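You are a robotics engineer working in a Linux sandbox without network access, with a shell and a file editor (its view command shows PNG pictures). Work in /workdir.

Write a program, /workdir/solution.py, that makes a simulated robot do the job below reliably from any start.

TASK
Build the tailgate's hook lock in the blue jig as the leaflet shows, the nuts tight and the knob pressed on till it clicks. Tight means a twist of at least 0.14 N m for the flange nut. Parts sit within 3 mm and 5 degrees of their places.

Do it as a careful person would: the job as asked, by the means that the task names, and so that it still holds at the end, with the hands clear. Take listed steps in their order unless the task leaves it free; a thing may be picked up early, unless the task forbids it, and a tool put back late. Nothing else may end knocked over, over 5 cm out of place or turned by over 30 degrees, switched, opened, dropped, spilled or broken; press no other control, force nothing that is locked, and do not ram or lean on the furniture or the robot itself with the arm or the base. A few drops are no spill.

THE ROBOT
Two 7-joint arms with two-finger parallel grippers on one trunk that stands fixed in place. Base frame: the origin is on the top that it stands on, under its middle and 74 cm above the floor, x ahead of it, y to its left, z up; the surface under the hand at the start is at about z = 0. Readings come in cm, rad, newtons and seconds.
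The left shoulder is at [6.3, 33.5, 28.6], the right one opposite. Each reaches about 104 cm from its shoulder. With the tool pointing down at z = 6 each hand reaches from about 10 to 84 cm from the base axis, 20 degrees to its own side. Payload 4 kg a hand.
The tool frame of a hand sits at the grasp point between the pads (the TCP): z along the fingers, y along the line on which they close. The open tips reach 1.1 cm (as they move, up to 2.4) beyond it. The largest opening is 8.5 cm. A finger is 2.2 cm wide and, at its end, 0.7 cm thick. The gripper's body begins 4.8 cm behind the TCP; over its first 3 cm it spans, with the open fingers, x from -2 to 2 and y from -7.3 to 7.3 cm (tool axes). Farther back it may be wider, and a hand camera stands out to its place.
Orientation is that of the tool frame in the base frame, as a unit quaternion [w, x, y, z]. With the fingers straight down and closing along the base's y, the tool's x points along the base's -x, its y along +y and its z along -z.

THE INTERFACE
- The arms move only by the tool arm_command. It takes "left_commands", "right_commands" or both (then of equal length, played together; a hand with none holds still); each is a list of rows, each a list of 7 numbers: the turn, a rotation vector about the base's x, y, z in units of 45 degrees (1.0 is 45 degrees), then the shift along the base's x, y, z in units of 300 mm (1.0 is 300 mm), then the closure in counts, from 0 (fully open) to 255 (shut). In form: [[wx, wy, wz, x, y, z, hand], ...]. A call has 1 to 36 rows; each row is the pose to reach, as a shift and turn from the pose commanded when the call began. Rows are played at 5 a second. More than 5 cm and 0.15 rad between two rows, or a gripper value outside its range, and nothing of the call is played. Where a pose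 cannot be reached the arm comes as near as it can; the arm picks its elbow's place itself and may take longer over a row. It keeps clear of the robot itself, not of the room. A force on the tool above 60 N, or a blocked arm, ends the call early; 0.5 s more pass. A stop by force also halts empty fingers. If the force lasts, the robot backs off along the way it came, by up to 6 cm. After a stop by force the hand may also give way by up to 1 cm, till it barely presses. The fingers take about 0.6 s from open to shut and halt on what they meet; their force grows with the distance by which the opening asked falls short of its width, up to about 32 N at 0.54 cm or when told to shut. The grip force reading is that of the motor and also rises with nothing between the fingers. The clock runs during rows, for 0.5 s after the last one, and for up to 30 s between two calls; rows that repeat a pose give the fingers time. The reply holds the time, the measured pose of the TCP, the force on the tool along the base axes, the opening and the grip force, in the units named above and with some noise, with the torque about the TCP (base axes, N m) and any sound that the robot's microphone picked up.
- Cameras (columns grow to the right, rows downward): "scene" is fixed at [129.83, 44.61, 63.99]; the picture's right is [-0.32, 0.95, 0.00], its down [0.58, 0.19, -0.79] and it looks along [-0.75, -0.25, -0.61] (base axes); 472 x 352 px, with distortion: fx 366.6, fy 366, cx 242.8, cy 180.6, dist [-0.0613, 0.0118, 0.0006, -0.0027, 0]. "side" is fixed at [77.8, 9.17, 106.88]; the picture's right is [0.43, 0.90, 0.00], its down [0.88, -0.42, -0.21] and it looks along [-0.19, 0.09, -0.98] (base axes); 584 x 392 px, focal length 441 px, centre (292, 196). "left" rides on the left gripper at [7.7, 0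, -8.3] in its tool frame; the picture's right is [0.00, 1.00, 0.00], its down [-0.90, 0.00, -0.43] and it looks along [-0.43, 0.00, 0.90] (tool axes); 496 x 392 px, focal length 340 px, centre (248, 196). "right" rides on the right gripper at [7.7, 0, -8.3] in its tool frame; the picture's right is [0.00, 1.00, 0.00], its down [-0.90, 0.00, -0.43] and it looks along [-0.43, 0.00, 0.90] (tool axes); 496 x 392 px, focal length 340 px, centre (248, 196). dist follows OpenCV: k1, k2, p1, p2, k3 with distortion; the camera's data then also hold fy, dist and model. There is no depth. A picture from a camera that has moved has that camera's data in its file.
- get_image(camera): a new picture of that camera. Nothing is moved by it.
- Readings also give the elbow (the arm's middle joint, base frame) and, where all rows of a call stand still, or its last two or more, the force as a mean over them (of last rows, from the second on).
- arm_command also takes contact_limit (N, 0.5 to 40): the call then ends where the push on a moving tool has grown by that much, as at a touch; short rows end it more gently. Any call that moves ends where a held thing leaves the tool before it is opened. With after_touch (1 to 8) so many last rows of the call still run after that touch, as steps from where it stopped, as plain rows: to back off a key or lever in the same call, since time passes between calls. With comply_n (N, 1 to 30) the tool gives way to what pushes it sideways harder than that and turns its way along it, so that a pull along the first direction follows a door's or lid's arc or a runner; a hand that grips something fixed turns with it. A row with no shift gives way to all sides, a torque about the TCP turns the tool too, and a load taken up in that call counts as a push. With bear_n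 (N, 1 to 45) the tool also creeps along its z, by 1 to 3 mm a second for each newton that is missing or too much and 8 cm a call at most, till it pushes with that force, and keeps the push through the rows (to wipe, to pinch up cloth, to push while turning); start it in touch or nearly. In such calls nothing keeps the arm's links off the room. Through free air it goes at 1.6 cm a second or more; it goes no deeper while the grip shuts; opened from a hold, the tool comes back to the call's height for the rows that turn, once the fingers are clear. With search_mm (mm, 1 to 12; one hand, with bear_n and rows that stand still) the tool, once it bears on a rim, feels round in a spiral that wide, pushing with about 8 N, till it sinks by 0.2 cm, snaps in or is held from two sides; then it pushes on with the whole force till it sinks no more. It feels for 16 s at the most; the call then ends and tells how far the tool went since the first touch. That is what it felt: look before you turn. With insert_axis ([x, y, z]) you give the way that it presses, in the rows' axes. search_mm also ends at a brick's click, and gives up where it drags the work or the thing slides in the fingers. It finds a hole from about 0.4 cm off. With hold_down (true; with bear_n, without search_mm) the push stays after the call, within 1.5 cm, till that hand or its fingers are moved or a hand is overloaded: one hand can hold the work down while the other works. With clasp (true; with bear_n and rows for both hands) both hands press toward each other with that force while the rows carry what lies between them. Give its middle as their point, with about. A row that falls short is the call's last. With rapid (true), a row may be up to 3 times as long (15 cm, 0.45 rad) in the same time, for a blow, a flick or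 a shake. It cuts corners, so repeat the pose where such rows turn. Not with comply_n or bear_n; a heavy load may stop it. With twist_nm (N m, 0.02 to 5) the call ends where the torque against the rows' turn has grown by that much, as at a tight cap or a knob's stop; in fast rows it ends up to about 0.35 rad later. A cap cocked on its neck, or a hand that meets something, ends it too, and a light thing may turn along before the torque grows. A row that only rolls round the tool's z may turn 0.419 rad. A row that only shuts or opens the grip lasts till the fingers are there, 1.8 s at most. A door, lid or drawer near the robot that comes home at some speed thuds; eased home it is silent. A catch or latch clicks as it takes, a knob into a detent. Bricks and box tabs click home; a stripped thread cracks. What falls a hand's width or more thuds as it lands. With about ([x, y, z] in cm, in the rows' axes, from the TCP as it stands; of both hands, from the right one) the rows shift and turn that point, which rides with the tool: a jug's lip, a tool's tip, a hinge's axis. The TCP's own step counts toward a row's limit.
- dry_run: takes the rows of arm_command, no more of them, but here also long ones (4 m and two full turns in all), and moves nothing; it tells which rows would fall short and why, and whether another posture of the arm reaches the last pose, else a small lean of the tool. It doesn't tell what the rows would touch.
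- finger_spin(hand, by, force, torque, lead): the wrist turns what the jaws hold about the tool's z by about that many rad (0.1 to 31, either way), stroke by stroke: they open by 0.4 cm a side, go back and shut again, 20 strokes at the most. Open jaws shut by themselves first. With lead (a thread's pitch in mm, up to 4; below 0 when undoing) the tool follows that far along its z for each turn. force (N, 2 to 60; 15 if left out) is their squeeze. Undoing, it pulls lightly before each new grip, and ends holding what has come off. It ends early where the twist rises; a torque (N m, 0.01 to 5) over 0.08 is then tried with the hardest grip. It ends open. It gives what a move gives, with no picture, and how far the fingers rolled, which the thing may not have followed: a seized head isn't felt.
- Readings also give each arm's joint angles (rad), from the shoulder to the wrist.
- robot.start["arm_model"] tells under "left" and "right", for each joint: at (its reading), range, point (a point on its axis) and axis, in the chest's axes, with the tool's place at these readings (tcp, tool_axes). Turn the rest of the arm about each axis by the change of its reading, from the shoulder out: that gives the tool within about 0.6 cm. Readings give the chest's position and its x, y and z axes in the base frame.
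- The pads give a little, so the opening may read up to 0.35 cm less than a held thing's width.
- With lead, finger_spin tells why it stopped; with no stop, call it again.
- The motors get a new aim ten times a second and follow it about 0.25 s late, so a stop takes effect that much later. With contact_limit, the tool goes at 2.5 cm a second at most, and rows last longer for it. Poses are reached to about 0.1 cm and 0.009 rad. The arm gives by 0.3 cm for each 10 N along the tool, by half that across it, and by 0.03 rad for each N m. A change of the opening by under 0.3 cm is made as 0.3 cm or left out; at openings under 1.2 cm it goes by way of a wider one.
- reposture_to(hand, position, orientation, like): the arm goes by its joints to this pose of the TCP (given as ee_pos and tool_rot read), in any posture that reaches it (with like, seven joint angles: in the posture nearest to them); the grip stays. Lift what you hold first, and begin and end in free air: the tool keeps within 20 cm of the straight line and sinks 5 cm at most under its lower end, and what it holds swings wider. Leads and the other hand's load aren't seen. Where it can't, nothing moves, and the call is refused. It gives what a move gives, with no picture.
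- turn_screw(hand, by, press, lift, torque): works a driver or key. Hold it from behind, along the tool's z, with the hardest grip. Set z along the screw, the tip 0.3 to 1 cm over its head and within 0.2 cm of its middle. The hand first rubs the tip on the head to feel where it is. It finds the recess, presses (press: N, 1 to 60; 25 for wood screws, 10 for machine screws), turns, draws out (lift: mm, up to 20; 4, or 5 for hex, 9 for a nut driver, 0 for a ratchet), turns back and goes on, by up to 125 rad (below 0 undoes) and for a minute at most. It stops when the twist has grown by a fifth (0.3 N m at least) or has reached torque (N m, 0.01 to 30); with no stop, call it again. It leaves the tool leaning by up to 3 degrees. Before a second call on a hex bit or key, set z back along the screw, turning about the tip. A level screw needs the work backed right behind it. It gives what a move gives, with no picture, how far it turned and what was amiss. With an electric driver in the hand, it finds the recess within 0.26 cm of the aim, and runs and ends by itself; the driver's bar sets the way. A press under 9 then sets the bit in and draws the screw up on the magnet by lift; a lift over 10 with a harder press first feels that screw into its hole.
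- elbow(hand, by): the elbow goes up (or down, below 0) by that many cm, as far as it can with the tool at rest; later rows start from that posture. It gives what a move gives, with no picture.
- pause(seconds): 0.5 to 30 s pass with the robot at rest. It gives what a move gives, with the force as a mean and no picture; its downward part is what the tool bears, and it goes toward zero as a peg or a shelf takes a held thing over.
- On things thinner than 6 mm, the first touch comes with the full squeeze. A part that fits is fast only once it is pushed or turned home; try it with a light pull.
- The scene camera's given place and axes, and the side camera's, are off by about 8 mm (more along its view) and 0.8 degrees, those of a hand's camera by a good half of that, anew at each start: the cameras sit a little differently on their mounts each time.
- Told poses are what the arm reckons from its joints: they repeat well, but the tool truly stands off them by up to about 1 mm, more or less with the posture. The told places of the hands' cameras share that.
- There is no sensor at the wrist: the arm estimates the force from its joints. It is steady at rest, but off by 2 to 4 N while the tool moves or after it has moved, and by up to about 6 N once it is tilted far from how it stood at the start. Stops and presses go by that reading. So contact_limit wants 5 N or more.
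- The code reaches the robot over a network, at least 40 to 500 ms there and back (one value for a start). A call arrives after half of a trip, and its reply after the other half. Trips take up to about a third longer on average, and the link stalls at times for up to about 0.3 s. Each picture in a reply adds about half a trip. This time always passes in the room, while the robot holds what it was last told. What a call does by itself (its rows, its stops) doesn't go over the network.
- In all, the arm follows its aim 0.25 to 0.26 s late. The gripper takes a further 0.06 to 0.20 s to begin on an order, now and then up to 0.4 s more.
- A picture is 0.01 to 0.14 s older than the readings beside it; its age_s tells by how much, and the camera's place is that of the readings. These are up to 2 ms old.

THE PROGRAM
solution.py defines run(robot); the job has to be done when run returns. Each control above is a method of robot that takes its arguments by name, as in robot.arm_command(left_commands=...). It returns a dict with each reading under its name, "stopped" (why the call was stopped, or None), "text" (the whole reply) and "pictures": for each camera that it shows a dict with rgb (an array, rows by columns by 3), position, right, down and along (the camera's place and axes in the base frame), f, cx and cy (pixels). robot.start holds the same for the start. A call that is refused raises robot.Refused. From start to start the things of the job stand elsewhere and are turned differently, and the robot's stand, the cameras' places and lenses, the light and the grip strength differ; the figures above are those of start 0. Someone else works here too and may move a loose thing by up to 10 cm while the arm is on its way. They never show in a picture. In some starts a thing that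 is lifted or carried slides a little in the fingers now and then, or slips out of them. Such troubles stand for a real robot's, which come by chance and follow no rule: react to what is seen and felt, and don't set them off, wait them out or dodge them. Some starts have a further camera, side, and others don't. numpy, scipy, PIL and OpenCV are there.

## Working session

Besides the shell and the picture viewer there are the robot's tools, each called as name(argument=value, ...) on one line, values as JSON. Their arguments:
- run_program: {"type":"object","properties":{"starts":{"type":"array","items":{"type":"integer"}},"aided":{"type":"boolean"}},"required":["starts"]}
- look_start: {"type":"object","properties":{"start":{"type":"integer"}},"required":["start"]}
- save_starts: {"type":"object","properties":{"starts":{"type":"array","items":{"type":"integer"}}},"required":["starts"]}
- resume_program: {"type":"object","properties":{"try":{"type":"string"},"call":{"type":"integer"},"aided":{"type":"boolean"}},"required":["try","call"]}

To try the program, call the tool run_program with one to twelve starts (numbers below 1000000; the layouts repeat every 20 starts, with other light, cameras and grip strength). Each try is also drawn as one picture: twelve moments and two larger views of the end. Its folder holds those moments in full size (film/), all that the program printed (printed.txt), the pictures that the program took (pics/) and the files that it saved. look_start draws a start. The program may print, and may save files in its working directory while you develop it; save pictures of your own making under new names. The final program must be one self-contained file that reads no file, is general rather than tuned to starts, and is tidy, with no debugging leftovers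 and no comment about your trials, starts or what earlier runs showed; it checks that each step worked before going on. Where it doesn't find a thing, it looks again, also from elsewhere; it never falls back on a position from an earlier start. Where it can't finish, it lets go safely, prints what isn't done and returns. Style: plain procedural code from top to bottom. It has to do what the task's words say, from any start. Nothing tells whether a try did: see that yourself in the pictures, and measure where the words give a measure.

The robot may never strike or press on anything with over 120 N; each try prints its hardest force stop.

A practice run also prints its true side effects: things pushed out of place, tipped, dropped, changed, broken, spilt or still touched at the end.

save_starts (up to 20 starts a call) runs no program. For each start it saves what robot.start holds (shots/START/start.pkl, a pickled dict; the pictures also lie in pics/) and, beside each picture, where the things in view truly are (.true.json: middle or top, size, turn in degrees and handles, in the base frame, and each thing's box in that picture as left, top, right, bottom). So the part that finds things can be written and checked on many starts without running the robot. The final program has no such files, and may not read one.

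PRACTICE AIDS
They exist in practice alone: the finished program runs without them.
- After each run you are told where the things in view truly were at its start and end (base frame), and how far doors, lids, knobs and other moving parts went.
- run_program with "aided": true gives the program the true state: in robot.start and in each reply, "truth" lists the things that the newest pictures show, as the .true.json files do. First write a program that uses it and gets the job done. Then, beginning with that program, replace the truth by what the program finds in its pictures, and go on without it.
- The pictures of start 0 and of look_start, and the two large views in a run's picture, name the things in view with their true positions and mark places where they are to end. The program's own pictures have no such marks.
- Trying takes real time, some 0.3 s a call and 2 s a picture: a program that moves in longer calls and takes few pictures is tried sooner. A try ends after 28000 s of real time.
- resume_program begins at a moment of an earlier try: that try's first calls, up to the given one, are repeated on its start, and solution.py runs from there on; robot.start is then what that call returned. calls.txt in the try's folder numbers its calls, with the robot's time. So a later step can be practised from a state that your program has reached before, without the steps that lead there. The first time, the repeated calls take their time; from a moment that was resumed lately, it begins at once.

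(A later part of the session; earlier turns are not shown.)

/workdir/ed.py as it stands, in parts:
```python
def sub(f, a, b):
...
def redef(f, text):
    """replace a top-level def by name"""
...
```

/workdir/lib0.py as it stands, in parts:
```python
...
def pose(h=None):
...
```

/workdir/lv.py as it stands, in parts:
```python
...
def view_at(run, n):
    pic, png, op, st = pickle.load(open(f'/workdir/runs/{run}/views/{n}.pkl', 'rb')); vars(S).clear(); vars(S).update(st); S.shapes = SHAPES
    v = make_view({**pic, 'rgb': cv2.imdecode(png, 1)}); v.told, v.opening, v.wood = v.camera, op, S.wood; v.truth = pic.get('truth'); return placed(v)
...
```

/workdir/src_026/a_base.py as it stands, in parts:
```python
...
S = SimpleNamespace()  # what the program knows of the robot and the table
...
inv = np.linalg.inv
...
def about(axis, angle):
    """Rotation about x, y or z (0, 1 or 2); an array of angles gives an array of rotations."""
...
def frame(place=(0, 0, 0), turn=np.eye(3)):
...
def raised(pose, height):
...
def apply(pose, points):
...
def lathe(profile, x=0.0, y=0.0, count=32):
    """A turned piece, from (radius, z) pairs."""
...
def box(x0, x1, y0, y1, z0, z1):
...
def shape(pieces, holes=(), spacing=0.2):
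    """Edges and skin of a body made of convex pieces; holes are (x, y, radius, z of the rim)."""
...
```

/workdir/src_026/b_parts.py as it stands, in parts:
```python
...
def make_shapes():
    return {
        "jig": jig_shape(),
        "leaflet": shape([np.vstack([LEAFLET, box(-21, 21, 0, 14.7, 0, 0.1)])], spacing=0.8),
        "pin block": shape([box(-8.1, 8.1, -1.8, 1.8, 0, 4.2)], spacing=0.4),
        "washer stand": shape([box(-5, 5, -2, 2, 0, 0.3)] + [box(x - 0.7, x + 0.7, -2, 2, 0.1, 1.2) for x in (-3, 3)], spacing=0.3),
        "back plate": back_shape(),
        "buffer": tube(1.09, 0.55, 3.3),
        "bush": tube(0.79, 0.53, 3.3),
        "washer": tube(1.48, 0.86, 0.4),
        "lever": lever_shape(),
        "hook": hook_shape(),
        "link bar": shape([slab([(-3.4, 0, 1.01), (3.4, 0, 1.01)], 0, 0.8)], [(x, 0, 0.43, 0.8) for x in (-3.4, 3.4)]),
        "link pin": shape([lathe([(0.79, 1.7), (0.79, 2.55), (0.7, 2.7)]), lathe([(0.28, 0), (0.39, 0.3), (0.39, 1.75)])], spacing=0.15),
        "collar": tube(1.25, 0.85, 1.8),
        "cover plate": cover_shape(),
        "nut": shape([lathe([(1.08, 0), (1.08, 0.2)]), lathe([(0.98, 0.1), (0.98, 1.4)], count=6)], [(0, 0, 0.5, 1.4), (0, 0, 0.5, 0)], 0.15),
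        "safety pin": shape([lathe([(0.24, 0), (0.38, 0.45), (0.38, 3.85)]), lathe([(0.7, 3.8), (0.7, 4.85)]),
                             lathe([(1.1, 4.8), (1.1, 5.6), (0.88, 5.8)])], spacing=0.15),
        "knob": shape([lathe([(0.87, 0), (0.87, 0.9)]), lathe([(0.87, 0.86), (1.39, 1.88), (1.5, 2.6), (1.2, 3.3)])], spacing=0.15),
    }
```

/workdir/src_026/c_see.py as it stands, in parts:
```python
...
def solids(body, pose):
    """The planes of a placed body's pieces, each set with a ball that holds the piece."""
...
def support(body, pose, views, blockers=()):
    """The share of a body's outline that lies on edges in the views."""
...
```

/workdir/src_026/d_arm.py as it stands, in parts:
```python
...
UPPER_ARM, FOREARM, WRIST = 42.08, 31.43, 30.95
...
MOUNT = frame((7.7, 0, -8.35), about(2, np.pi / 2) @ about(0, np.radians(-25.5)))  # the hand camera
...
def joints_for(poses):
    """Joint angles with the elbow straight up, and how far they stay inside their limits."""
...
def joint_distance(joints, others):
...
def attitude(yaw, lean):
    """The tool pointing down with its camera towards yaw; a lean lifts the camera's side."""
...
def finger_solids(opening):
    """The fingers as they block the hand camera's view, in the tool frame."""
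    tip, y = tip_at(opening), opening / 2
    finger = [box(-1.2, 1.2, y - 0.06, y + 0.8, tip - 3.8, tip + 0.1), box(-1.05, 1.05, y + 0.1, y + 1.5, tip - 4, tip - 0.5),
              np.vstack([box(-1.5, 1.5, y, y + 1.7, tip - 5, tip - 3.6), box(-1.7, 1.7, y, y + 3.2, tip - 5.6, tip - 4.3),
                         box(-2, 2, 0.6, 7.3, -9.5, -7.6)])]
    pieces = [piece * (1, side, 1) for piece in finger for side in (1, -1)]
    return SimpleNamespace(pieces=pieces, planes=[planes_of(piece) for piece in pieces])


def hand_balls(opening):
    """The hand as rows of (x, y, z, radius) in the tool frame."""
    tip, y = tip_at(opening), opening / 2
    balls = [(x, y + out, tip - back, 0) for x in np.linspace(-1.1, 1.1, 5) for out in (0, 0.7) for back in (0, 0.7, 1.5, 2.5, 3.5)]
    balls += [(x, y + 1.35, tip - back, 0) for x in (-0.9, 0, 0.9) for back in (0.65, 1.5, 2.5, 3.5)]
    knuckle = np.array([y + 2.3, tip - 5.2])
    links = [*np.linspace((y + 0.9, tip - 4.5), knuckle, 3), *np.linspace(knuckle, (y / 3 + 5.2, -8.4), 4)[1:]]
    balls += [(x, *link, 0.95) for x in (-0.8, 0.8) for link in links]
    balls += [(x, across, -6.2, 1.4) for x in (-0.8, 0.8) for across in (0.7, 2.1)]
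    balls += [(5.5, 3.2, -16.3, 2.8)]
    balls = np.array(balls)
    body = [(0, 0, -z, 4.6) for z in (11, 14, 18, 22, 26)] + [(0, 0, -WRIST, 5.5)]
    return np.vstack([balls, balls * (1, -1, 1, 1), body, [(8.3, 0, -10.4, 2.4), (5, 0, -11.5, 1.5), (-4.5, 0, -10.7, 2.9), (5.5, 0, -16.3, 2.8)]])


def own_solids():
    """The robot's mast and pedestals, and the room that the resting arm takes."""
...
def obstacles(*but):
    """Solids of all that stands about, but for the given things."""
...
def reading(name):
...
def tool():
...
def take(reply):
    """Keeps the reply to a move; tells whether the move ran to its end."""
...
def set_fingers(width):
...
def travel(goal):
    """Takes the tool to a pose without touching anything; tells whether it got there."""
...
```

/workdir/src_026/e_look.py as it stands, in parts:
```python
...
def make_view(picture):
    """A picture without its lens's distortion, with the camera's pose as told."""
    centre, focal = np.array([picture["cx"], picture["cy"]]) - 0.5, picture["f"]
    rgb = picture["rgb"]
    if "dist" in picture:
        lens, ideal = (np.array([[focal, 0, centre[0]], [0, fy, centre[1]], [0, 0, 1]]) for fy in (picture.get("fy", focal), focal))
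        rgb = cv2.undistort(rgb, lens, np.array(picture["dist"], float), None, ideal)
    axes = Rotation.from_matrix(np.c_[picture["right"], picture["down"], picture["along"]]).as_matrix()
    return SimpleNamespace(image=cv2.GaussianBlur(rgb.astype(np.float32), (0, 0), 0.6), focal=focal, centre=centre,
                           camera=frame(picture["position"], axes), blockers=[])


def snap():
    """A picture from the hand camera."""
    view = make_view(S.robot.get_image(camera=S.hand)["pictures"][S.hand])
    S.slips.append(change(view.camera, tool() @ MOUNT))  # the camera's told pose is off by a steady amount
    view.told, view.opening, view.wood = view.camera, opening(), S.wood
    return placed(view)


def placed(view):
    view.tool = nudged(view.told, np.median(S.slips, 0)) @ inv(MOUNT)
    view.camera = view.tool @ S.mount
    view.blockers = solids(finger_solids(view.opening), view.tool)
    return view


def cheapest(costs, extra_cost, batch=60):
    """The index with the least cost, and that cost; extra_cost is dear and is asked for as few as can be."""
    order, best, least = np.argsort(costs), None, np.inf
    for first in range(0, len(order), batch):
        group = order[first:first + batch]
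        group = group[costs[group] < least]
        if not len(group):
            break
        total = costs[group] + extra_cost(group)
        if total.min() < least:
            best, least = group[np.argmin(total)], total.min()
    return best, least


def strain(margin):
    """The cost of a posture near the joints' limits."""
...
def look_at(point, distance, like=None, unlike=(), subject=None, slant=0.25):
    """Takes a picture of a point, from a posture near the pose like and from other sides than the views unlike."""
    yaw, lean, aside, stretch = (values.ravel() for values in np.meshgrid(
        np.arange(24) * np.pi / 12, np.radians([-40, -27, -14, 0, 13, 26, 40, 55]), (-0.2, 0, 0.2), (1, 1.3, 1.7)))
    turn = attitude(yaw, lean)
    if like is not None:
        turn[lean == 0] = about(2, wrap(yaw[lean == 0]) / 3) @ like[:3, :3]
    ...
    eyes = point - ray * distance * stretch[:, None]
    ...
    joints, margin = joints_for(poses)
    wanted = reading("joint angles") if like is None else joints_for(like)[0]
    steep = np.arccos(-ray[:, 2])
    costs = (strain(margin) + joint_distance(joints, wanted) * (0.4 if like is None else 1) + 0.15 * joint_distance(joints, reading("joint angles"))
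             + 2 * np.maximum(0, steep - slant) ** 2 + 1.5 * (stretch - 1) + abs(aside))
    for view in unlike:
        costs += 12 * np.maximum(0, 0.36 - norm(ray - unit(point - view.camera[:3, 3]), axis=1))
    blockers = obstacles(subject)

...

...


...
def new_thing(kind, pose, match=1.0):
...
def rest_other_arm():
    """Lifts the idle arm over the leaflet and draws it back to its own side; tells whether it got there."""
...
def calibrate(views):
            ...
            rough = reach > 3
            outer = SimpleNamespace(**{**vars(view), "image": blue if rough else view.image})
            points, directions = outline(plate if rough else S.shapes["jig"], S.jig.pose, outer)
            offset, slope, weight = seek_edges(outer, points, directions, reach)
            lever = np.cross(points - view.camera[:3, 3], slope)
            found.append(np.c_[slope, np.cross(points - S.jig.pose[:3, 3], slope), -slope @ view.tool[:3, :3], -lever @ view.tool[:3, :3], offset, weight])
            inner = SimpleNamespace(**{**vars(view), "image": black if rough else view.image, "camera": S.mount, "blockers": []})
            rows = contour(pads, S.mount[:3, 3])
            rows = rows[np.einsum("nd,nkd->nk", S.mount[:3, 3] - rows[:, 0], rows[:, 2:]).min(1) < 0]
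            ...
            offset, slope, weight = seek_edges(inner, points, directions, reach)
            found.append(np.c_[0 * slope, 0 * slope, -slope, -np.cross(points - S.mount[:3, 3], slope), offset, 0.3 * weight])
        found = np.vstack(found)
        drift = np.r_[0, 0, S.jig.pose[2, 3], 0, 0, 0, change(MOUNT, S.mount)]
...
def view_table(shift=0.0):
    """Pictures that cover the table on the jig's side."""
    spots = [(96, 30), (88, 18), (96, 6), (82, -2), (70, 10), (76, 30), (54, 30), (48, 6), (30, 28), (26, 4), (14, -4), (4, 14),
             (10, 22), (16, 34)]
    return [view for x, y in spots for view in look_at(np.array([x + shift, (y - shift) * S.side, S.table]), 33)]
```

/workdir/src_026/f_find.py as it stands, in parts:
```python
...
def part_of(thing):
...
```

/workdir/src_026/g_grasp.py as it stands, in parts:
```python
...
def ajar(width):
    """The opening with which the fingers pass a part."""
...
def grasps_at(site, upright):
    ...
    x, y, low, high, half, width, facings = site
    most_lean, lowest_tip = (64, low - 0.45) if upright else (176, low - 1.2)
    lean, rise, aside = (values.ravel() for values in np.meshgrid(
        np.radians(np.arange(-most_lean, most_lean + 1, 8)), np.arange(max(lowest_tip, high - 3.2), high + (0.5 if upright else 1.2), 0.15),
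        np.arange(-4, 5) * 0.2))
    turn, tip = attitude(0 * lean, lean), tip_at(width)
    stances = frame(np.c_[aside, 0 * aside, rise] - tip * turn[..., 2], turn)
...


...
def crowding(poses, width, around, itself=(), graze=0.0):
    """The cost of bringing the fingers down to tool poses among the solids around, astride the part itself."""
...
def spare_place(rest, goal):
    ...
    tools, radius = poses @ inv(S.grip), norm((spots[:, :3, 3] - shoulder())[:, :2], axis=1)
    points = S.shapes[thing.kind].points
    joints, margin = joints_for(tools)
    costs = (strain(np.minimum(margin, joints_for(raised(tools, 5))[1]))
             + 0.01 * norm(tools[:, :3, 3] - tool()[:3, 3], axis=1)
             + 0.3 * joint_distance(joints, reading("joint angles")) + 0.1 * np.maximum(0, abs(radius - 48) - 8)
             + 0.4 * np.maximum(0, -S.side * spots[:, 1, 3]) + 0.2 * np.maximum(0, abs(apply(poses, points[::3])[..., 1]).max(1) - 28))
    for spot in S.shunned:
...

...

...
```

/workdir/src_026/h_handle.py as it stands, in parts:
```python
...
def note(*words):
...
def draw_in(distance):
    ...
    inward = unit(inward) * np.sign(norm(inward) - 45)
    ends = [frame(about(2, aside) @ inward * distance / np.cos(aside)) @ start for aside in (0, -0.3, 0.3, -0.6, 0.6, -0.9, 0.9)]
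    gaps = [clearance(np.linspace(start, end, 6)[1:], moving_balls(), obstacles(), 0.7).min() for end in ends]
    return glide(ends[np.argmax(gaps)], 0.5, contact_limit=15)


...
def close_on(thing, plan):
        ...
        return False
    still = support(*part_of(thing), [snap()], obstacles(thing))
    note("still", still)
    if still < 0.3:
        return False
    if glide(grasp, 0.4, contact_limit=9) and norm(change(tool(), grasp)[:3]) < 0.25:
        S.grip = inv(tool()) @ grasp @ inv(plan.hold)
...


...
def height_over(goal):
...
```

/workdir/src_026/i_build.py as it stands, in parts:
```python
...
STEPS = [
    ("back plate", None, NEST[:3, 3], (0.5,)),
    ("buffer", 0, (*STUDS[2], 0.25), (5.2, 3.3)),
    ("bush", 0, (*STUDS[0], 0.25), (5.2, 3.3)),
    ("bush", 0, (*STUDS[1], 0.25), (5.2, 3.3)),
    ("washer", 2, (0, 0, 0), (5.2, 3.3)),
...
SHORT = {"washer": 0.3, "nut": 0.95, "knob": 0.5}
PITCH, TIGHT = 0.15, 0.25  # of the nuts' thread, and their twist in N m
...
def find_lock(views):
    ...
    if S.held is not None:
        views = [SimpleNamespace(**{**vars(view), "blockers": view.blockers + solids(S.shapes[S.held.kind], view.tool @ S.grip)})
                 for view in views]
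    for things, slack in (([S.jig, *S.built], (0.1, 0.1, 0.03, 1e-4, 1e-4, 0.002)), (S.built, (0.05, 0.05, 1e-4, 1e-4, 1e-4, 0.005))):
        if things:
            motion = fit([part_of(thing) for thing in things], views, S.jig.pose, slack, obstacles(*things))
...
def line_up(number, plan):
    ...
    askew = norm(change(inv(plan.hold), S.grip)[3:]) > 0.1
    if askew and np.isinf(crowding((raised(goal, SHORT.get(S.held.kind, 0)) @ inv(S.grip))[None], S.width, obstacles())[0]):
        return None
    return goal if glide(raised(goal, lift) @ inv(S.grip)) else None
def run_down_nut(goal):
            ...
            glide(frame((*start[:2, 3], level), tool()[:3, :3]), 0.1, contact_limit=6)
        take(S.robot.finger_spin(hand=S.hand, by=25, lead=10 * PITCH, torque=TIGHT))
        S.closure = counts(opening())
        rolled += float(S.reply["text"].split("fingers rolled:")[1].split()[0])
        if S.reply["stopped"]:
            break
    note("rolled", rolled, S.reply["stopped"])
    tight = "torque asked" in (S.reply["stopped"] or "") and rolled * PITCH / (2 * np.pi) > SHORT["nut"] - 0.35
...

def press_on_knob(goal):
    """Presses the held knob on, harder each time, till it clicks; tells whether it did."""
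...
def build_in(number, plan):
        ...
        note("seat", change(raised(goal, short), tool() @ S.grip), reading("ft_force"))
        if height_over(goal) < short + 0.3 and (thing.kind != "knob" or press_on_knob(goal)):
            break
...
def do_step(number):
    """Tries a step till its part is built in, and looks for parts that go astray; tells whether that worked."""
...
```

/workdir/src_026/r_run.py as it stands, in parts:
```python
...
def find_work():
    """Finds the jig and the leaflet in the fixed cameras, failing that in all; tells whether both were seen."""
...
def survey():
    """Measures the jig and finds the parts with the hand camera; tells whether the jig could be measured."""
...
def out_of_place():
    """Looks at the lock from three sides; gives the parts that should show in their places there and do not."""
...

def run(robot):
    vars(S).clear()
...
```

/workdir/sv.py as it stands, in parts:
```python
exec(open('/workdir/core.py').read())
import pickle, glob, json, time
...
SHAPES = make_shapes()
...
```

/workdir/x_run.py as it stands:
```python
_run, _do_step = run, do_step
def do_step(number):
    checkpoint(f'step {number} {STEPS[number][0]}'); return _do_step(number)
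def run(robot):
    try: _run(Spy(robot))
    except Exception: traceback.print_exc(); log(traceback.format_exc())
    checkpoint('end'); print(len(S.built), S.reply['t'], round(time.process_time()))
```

View /workdir/v/a.png

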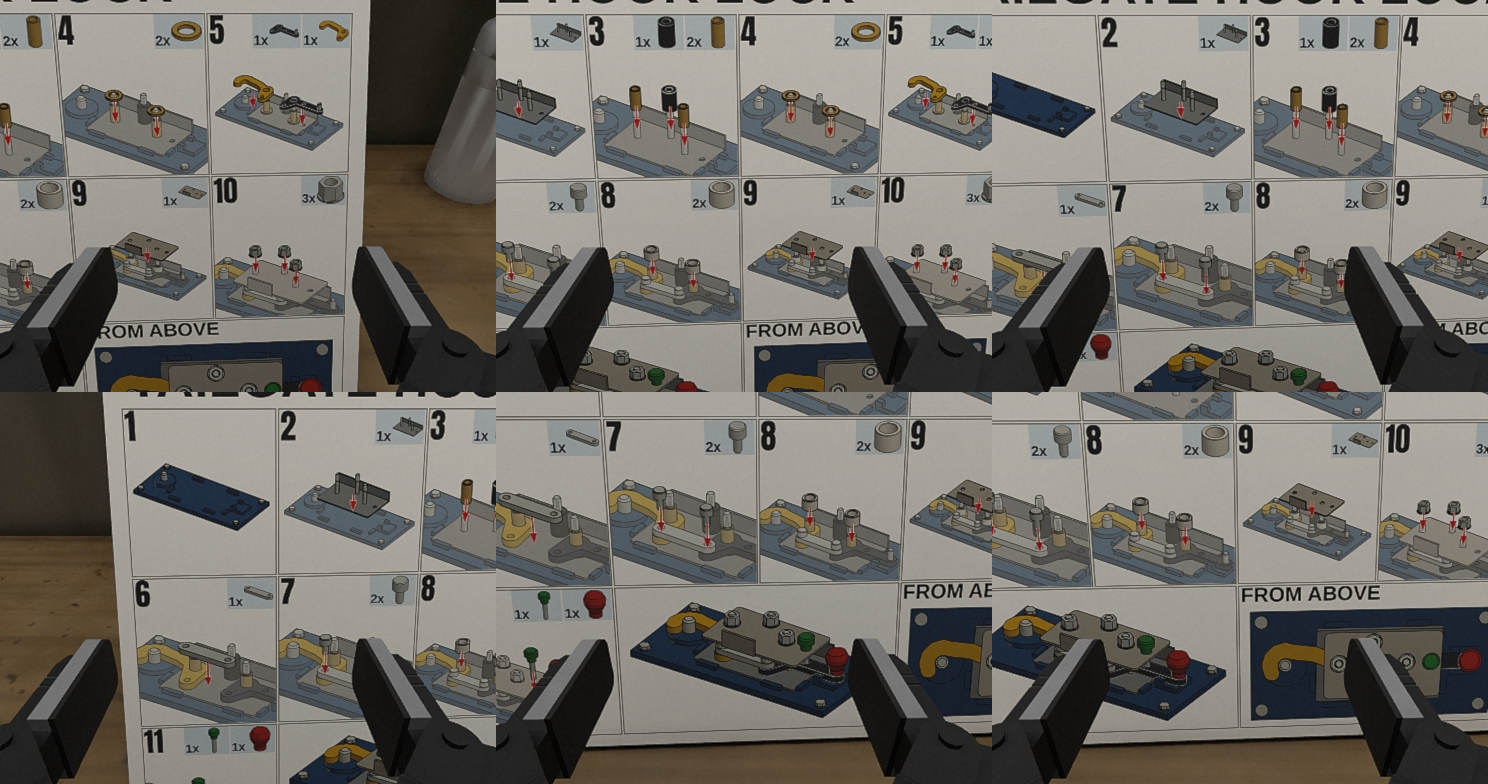

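```bash
cd /workdir && cat > /tmp/e2.py <<'EOF'
exec(open('/workdir/ed.py').read())
sub('b', '''        "washer stand": shape([box(-5, 5, -2, 2, 0, 0.3)] + [box(x - 0.7, x + 0.7, -2, 2, 0.1, 1.2) for x in (-3, 3)], spacing=0.3),
''', '''        "washer stand": shape([box(-5, 5, -2, 2, 0, 0.3)] + [box(x - 0.7, x + 0.7, -2, 2, 0.1, 1.2) for x in (-3, 3)],
                              spacing=0.3),
''')
sub('b', '''        "link pin": shape([lathe([(0.79, 1.7), (0.79, 2.55), (0.7, 2.7)]), lathe([(0.28, 0), (0.39, 0.3), (0.39, 1.75)])], spacing=0.15),
''', '''        "link pin": shape([lathe([(0.79, 1.7), (0.79, 2.55), (0.7, 2.7)]),
                           lathe([(0.28, 0), (0.39, 0.3), (0.39, 1.75)])], spacing=0.15),
''')
sub('b', '''lathe([(0.98, 0.1), (0.98, 1.4)], count=6)], [(0, 0, 0.5, 1.4), (0, 0, 0.5, 0)], 0.15),''', '''lathe([(0.98, 0.1), (0.98, 1.4)], count=6)],
                     [(0, 0, 0.5, 1.4), (0, 0, 0.5, 0)], 0.15),''')
sub('b', '''lathe([(0.87, 0.86), (1.39, 1.88), (1.5, 2.6), (1.2, 3.3)])], spacing=0.15),''', '''lathe([(0.87, 0.86), (1.39, 1.88), (1.5, 2.6), (1.2, 3.3)])],
                      spacing=0.15),''')
sub('d', '''    finger = [box(-1.2, 1.2, y - 0.06, y + 0.8, tip - 3.8, tip + 0.1), box(-1.05, 1.05, y + 0.1, y + 1.5, tip - 4, tip - 0.5),
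              np.vstack([box(-1.5, 1.5, y, y + 1.7, tip - 5, tip - 3.6), box(-1.7, 1.7, y, y + 3.2, tip - 5.6, tip - 4.3),
                         box(-2, 2, 0.6, 7.3, -9.5, -7.6)])]
''', '''    links = [box(-1.5, 1.5, y, y + 1.7, tip - 5, tip - 3.6), box(-1.7, 1.7, y, y + 3.2, tip - 5.6, tip - 4.3),
             box(-2, 2, 0.6, 7.3, -9.5, -7.6)]
    finger = [box(-1.2, 1.2, y - 0.06, y + 0.8, tip - 3.8, tip + 0.1),
              box(-1.05, 1.05, y + 0.1, y + 1.5, tip - 4, tip - 0.5), np.vstack(links)]
''')
sub('d', '''for out in (0, 0.7) for back in (0, 0.7, 1.5, 2.5, 3.5)]''', '''for out in (0, 0.7)
             for back in (0, 0.7, 1.5, 2.5, 3.5)]''')
sub('d', '''    balls += [(5.5, 3.2, -16.3, 2.8)]
    balls = np.array(balls)
    body = [(0, 0, -z, 4.6) for z in (11, 14, 18, 22, 26)] + [(0, 0, -WRIST, 5.5)]
    return np.vstack([balls, balls * (1, -1, 1, 1), body, [(8.3, 0, -10.4, 2.4), (5, 0, -11.5, 1.5), (-4.5, 0, -10.7, 2.9), (5.5, 0, -16.3, 2.8)]])
''', '''    half = np.array(balls + [(5.5, 3.2, -16.3, 2.8)])
    body = [(0, 0, -z, 4.6) for z in (11, 14, 18, 22, 26)] + [(0, 0, -WRIST, 5.5)]
    fittings = [(8.3, 0, -10.4, 2.4), (5, 0, -11.5, 1.5), (-4.5, 0, -10.7, 2.9), (5.5, 0, -16.3, 2.8)]
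    return np.vstack([half, half * (1, -1, 1, 1), body, fittings])
''')
sub('e', '''        lens, ideal = (np.array([[focal, 0, centre[0]], [0, fy, centre[1]], [0, 0, 1]]) for fy in (picture.get("fy", focal), focal))
''', '''        lens, ideal = (np.array([[focal, 0, centre[0]], [0, fy, centre[1]], [0, 0, 1]])
                       for fy in (picture.get("fy", focal), focal))
''')
sub('e', '''    wanted = reading("joint angles") if like is None else joints_for(like)[0]
    steep = np.arccos(-ray[:, 2])
    costs = (strain(margin) + joint_distance(joints, wanted) * (0.4 if like is None else 1) + 0.15 * joint_distance(joints, reading("joint angles"))
             + 2 * np.maximum(0, steep - slant) ** 2 + 1.5 * (stretch - 1) + abs(aside))
''', '''    way = joint_distance(joints, reading("joint angles"))
    way = 0.55 * way if like is None else 0.15 * way + joint_distance(joints, joints_for(like)[0])
    steep = np.arccos(np.clip(-ray[:, 2], -1, 1))
    costs = strain(margin) + way + 2 * np.maximum(0, steep - slant) ** 2 + 1.5 * (stretch - 1) + abs(aside)
''')
sub('e', '''            lever = np.cross(points - view.camera[:3, 3], slope)
            found.append(np.c_[slope, np.cross(points - S.jig.pose[:3, 3], slope), -slope @ view.tool[:3, :3], -lever @ view.tool[:3, :3], offset, weight])
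            inner = SimpleNamespace(**{**vars(view), "image": black if rough else view.image, "camera": S.mount, "blockers": []})
''', '''            lever, axes = np.cross(points - view.camera[:3, 3], slope), view.tool[:3, :3]
            found.append(np.c_[slope, np.cross(points - S.jig.pose[:3, 3], slope), -slope @ axes, -lever @ axes,
                               offset, weight])
            inner = altered(view, image=black if rough else view.image, camera=S.mount, blockers=[])
''')
sub('e', '''            outer = SimpleNamespace(**{**vars(view), "image": blue if rough else view.image})
''', '''            outer = altered(view, image=blue if rough else view.image)
''')
sub('e', '''            found.append(np.c_[0 * slope, 0 * slope, -slope, -np.cross(points - S.mount[:3, 3], slope), offset, 0.3 * weight])
''', '''            lever = np.cross(points - S.mount[:3, 3], slope)
            found.append(np.c_[0 * slope, 0 * slope, -slope, -lever, offset, 0.3 * weight])
''')
sub('e', '''def cheapest(''', '''def altered(view, **changes):
    return SimpleNamespace(**{**vars(view), **changes})


def cheapest(''')
sub('e', '''    spots = [(96, 30), (88, 18), (96, 6), (82, -2), (70, 10), (76, 30), (54, 30), (48, 6), (30, 28), (26, 4), (14, -4), (4, 14),
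             (10, 22), (16, 34)]
''', '''    spots = [(96, 30), (88, 18), (96, 6), (82, -2), (70, 10), (76, 30), (54, 30),
             (48, 6), (30, 28), (26, 4), (14, -4), (4, 14), (10, 22), (16, 34)]
''')
sub('g', '''        np.radians(np.arange(-most_lean, most_lean + 1, 8)), np.arange(max(lowest_tip, high - 3.2), high + (0.5 if upright else 1.2), 0.15),
        np.arange(-4, 5) * 0.2))
''', '''        np.radians(np.arange(-most_lean, most_lean + 1, 8)), rises, np.arange(-4, 5) * 0.2))
''')
sub('g', '''    most_lean, lowest_tip = (64, low - 0.45) if upright else (176, low - 1.2)
''', '''    most_lean, under, above = (64, 0.45, 0.5) if upright else (176, 1.2, 1.2)
    rises = np.arange(max(low - under, high - 3.2), high + above, 0.15)
''')
sub('g', '''    points = S.shapes[thing.kind].points
    joints, margin = joints_for(tools)
''', '''    points = S.shapes[thing.kind].points
    outermost = abs(apply(poses, points[::3])[..., 1]).max(1)
    joints, margin = joints_for(tools)
''')
sub('g', '''0.2 * np.maximum(0, abs(apply(poses, points[::3])[..., 1]).max(1) - 28))''', '''0.2 * np.maximum(0, outermost - 28))''')
sub('h', '''    ends = [frame(about(2, aside) @ inward * distance / np.cos(aside)) @ start for aside in (0, -0.3, 0.3, -0.6, 0.6, -0.9, 0.9)]
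''', '''    ends = [frame(about(2, aside) @ inward * distance / np.cos(aside)) @ start
            for aside in (0, -0.3, 0.3, -0.6, 0.6, -0.9, 0.9)]
''')
sub('i', '''        views = [SimpleNamespace(**{**vars(view), "blockers": view.blockers + solids(S.shapes[S.held.kind], view.tool @ S.grip)})
                 for view in views]
    for things, slack in (([S.jig, *S.built], (0.1, 0.1, 0.03, 1e-4, 1e-4, 0.002)), (S.built, (0.05, 0.05, 1e-4, 1e-4, 1e-4, 0.005))):
''', '''        load = S.shapes[S.held.kind]
        views = [altered(view, blockers=view.blockers + solids(load, view.tool @ S.grip)) for view in views]
    for things, slack in (([S.jig, *S.built], (0.1, 0.1, 0.03, 1e-4, 1e-4, 0.002)),
                          (S.built, (0.05, 0.05, 1e-4, 1e-4, 1e-4, 0.005))):
''')
sub('i', '''    if askew and np.isinf(crowding((raised(goal, SHORT.get(S.held.kind, 0)) @ inv(S.grip))[None], S.width, obstacles())[0]):
''', '''    seated = raised(goal, SHORT.get(S.held.kind, 0)) @ inv(S.grip)
    if askew and np.isinf(crowding(seated[None], S.width, obstacles())[0]):
''')
sub('h', '''    still = support(*part_of(thing), [snap()], obstacles(thing))
    note("still", still)
    if still < 0.3:
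        return False
''', '''    if support(*part_of(thing), [snap()], obstacles(thing)) < 0.3:  # it is no longer there
        note("still", 0)
        return False
''')
redef('r', '''def build_lock():
    """Does the job, and draws the hand back; gives what is amiss at the end, apart from parts not built in."""
    if not find_work():
        return ["The jig or the leaflet was not found."]
    S.own = own_solids()
    S.home = frame((42, 24 * S.side, 24), attitude(0, 0))
    if not rest_other_arm():
        return ["The idle arm did not get out of the way."]
    if survey():
        for number in range(len(STEPS)):
            if not do_step(number):
                break
    faults = [f"The {kind} is not seen in its place." for kind in out_of_place()] if S.built else []
    return faults if travel(S.home) else faults + ["The hand did not get back to its resting place."]


def run(robot):
    vars(S).clear()
    vars(S).update(robot=robot, reply=robot.start, shapes=make_shapes(), table=0.0, wood=None, mount=MOUNT, biases=[],
                   things=[], built=[], lost=[], shunned=[], held=None, doubt=0.0, swivels=False, closure=0,
                   clicked=False)
    S.jig, S.leaflet = new_thing("jig", np.eye(4)), new_thing("leaflet", np.eye(4))
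    faults = build_lock()
    if len(S.built) < len(STEPS):
        faults.append("Not built in: " + ", ".join(step[0] for step in STEPS[len(S.built):]))
    print("\\n".join(faults) or "The lock is built.")
'''.replace('def build_lock', 'def run', 1)) if False else None
s = open('/workdir/src/r_run.py').read(); s = s[:s.index('def run(robot)')] + '''def build_lock():
    """Does the job and draws the hand back; gives what is amiss at the end, apart from the parts not built in."""
    if not find_work():
        return ["The jig or the leaflet was not found."]
    S.own, S.home = own_solids(), frame((42, 24 * S.side, 24), attitude(0, 0))
    if not rest_other_arm():
        return ["The idle arm did not get out of the way."]
    if survey():
        for number in range(len(STEPS)):
            if not do_step(number):
                break
    faults = [f"The {kind} is not seen in its place." for kind in out_of_place()] if S.built else []
    return faults if travel(S.home) else faults + ["The hand did not get back to its resting place."]


def run(robot):
    vars(S).clear()
    vars(S).update(robot=robot, reply=robot.start, shapes=make_shapes(), table=0.0, wood=None, mount=MOUNT, biases=[],
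                   things=[], built=[], lost=[], shunned=[], held=None, doubt=0.0, swivels=False, closure=0,
                   clicked=False)
    S.jig, S.leaflet = new_thing("jig", np.eye(4)), new_thing("leaflet", np.eye(4))
    faults = build_lock()
    if len(S.built) < len(STEPS):
        faults.append("Not built in: " + ", ".join(step[0] for step in STEPS[len(S.built):]))
    print("\\n".join(faults) or "The lock is built.")
'''; open('/workdir/src/r_run.py', 'w').write(s)
sub('e', 'S.slips.append(', 'S.biases.append(')
sub('e', 'np.median(S.slips, 0)', 'np.median(S.biases, 0)')
sub('i', '''        take(S.robot.finger_spin(hand=S.hand, by=25, lead=10 * PITCH, torque=TIGHT))
''', '''        try:
            take(S.robot.finger_spin(hand=S.hand, by=25, lead=10 * PITCH, torque=TIGHT))
        except S.robot.Refused:
            set_fingers(ajar(S.width))
            break
''')
EOF
python /tmp/e2.py && grep -n slips *.py | grep -v -E "^(core|solution)" | cut -c1-200; awk 'length > 120 && !/note\(/ {print FILENAME": "FNR": "length}' src/*.py; grep -n "note(" src/*.py | cut -c1-110
```

```text
src/f_find.py:263:            note("closer", kind, thing.match, spot, [(round(t.match, 2), t.pose[:3, 3], t.po
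src/h_handle.py:5:def note(*words):
src/h_handle.py:37:            note("review", thing.kind, match, thing.pose[:3, 3], thing is target)
src/h_handle.py:73:    note("grip", S.held.kind, match, change(inv(pivot) @ pose, inv(pivot) @ best), view.ope
src/h_handle.py:128:        note("still", 0)
src/h_handle.py:161:    note("plan", thing.kind, plan.cost, plan.final, (thing.pose @ plan.grasp)[:3, 3], np.d
src/h_handle.py:195:        note("stuck", stuck)
src/h_handle.py:213:            note("down", height_over(place), place[:3, 3])
src/i_build.py:54:            note("lock", change(S.jig.pose, motion @ S.jig.pose))
src/i_build.py:66:    note("settle", thing.kind, max(matches), change(thing.pose, fits[np.argmax(matches)]))
src/i_build.py:119:    note("rolled", rolled, S.reply["stopped"])
src/i_build.py:131:            note("pressed", force, height_over(goal), S.clicked)
src/i_build.py:150:        note("seat", change(raised(goal, short), tool() @ S.grip), reading("ft_force"))
src/i_build.py:211:            note("SLIPPED", S.held.kind, (tool() @ S.grip)[:3, 3])
src/r_run.py:34:    note("missing", missing())
src/r_run.py:38:    note("missing", missing())
```

```bash
cd /workdir && cat > build.py <<'EOF'
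import sys,glob,re,ast
src=''.join(open(f).read() for f in sorted(glob.glob('/workdir/src/[a-y]_*.py')))
open('/workdir/core.py','w').write(src)
for f in sys.argv[1:]: src+='\n\n'+open(f).read()
if len(sys.argv) == 1:
    src = src.replace('def note(*words):\n    pass\n\n\n', '')
    src = re.sub(r'^ *note\(.*\n', '', src, flags=re.M); assert 'note(' not in src
    tree = ast.parse(src); names = [n.id for n in ast.walk(tree) if isinstance(n, ast.Name) and isinstance(n.ctx, ast.Load)]
    for n in tree.body:
        for d in ([n.name] if isinstance(n, (ast.FunctionDef, ast.ClassDef)) else [x.id for t in n.targets for x in ast.walk(t) if isinstance(x, ast.Name)] if isinstance(n, ast.Assign) else []):
            if d not in names and d != 'run': print('unused', d)
        if isinstance(n, ast.FunctionDef):
            loads = {x.id for x in ast.walk(n) if isinstance(x, ast.Name) and isinstance(x.ctx, ast.Load)}
            for x in ast.walk(n):
                v = x.id if isinstance(x, ast.Name) and isinstance(x.ctx, ast.Store) else x.arg if isinstance(x, ast.arg) else None
                if v and v not in loads and v != '_': print('unused local', n.name, v)
    import builtins
    defined = {x.id for x in ast.walk(tree) if isinstance(x, ast.Name) and isinstance(x.ctx, ast.Store)} | {x.arg for x in ast.walk(tree) if isinstance(x, ast.arg)} | {x.name for x in ast.walk(tree) if isinstance(x, (ast.FunctionDef, ast.ClassDef))} | {a.asname or a.name for x in ast.walk(tree) if isinstance(x, (ast.Import, ast.ImportFrom)) for a in x.names} | set(dir(builtins))
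    print('undefined', set(names) - defined, 'long', [k + 1 for k, l in enumerate(src.split('\n')) if len(l) > 120], 'lines', src.count('\n'))
open('/workdir/solution.py','w').write(src)
EOF
python build.py; cat sv.py | head -40; sed -i "s/vars(S).update(st); S.shapes = SHAPES/vars(S).update(st); S.shapes = SHAPES; S.biases = st.get('biases', st.get('slips'))/" lv.py
```

```text
unused local press_on_knob goal
undefined set() long [] lines 1930
exec(open('/workdir/core.py').read())
import pickle, glob, json, time
from mont import mont
np.set_printoptions(precision=3, suppress=True, linewidth=200)
SHAPES = make_shapes()
def unslim(d):
    v = SimpleNamespace(**d); v.image = d['rgb'].astype(np.float32) / 2; v.rgb = np.clip(v.image, 0, 255).astype(np.uint8); return v
def load(n):
    f = sorted(glob.glob(f'/workdir/runs/00[789]_start{n}/survey.pkl') + glob.glob(f'/workdir/runs/*_start{n}/survey.pkl'))[-1]
    st, vs = pickle.load(open(f, 'rb')); vars(S).clear(); vars(S).update(st); S.shapes = SHAPES
    return [placed(unslim(d)) for d in vs]
def draw(v, ms, s=2, crop=None, gain=1.5, bl=()):
    im = cv2.resize(cv2.convertScaleAbs(np.clip(v.image, 0, 255).astype(np.uint8)[..., ::-1], alpha=gain), None, fx=s, fy=s, interpolation=cv2.INTER_CUBIC)
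    for m, T in ms:
        P, _ = outline(S.shapes[m] if isinstance(m, str) else m, T, v, bl)
        for u in (project(v, P) + .5) * s - .5: cv2.circle(im, (int(u[0] * 8), int(u[1] * 8)), 4, (255, 0, 255), -1, cv2.LINE_AA, 3)
    if crop is not None:
        u = project(v, np.array(crop[0], float)); w = crop[1]; x, y = int(np.clip(u[0] - w, 0, 496 - 2 * w)), int(np.clip(u[1] - w, 0, 392 - 2 * w)); im = im[y * s:(y + 2 * w) * s, x * s:(x + 2 * w) * s]
    return im
NAMES = {'back plate': 'back plate', 'lock hook': 'hook', 'lock lever': 'lever', 'link bar': 'link bar', 'pivot bush': 'bush', 'thrust washer': 'washer', 'spacer collar': 'collar', 'link pin': 'link pin', 'rubber buffer': 'buffer', 'cover plate': 'cover plate', 'safety pin': 'safety pin', 'flange nut': 'nut'}
def truths(n):
    out = {}
    for f in glob.glob(f'/workdir/shots/{n % 20}/pics/*.true.json'):
        for t in json.load(open(f))['things']:
            if t['name'] in NAMES: out[tuple(t['centre'])] = (NAMES[t['name']], t)
    return list(out.values())
```

```bash
cd /workdir && python - <<'EOF'
exec(open('/workdir/ed.py').read())
sub('i', 'def press_on_knob(goal):', 'def press_on_knob():')
sub('i', 'or press_on_knob(goal)):', 'or press_on_knob()):')
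sub('i', 'note("pressed", force, height_over(goal), S.clicked)', 'note("pressed", force, tool()[2, 3], S.clicked)')
sub('sv.py', "vars(S).update(st); S.shapes = SHAPES", "vars(S).update(st); S.shapes = SHAPES; S.biases = st.get('biases', st.get('slips'))")
EOF
python build.py && python build.py dev.py x_run.py && N=3 python t.py 3
```

```text
undefined set() long [] lines 1930
3 3s 
```

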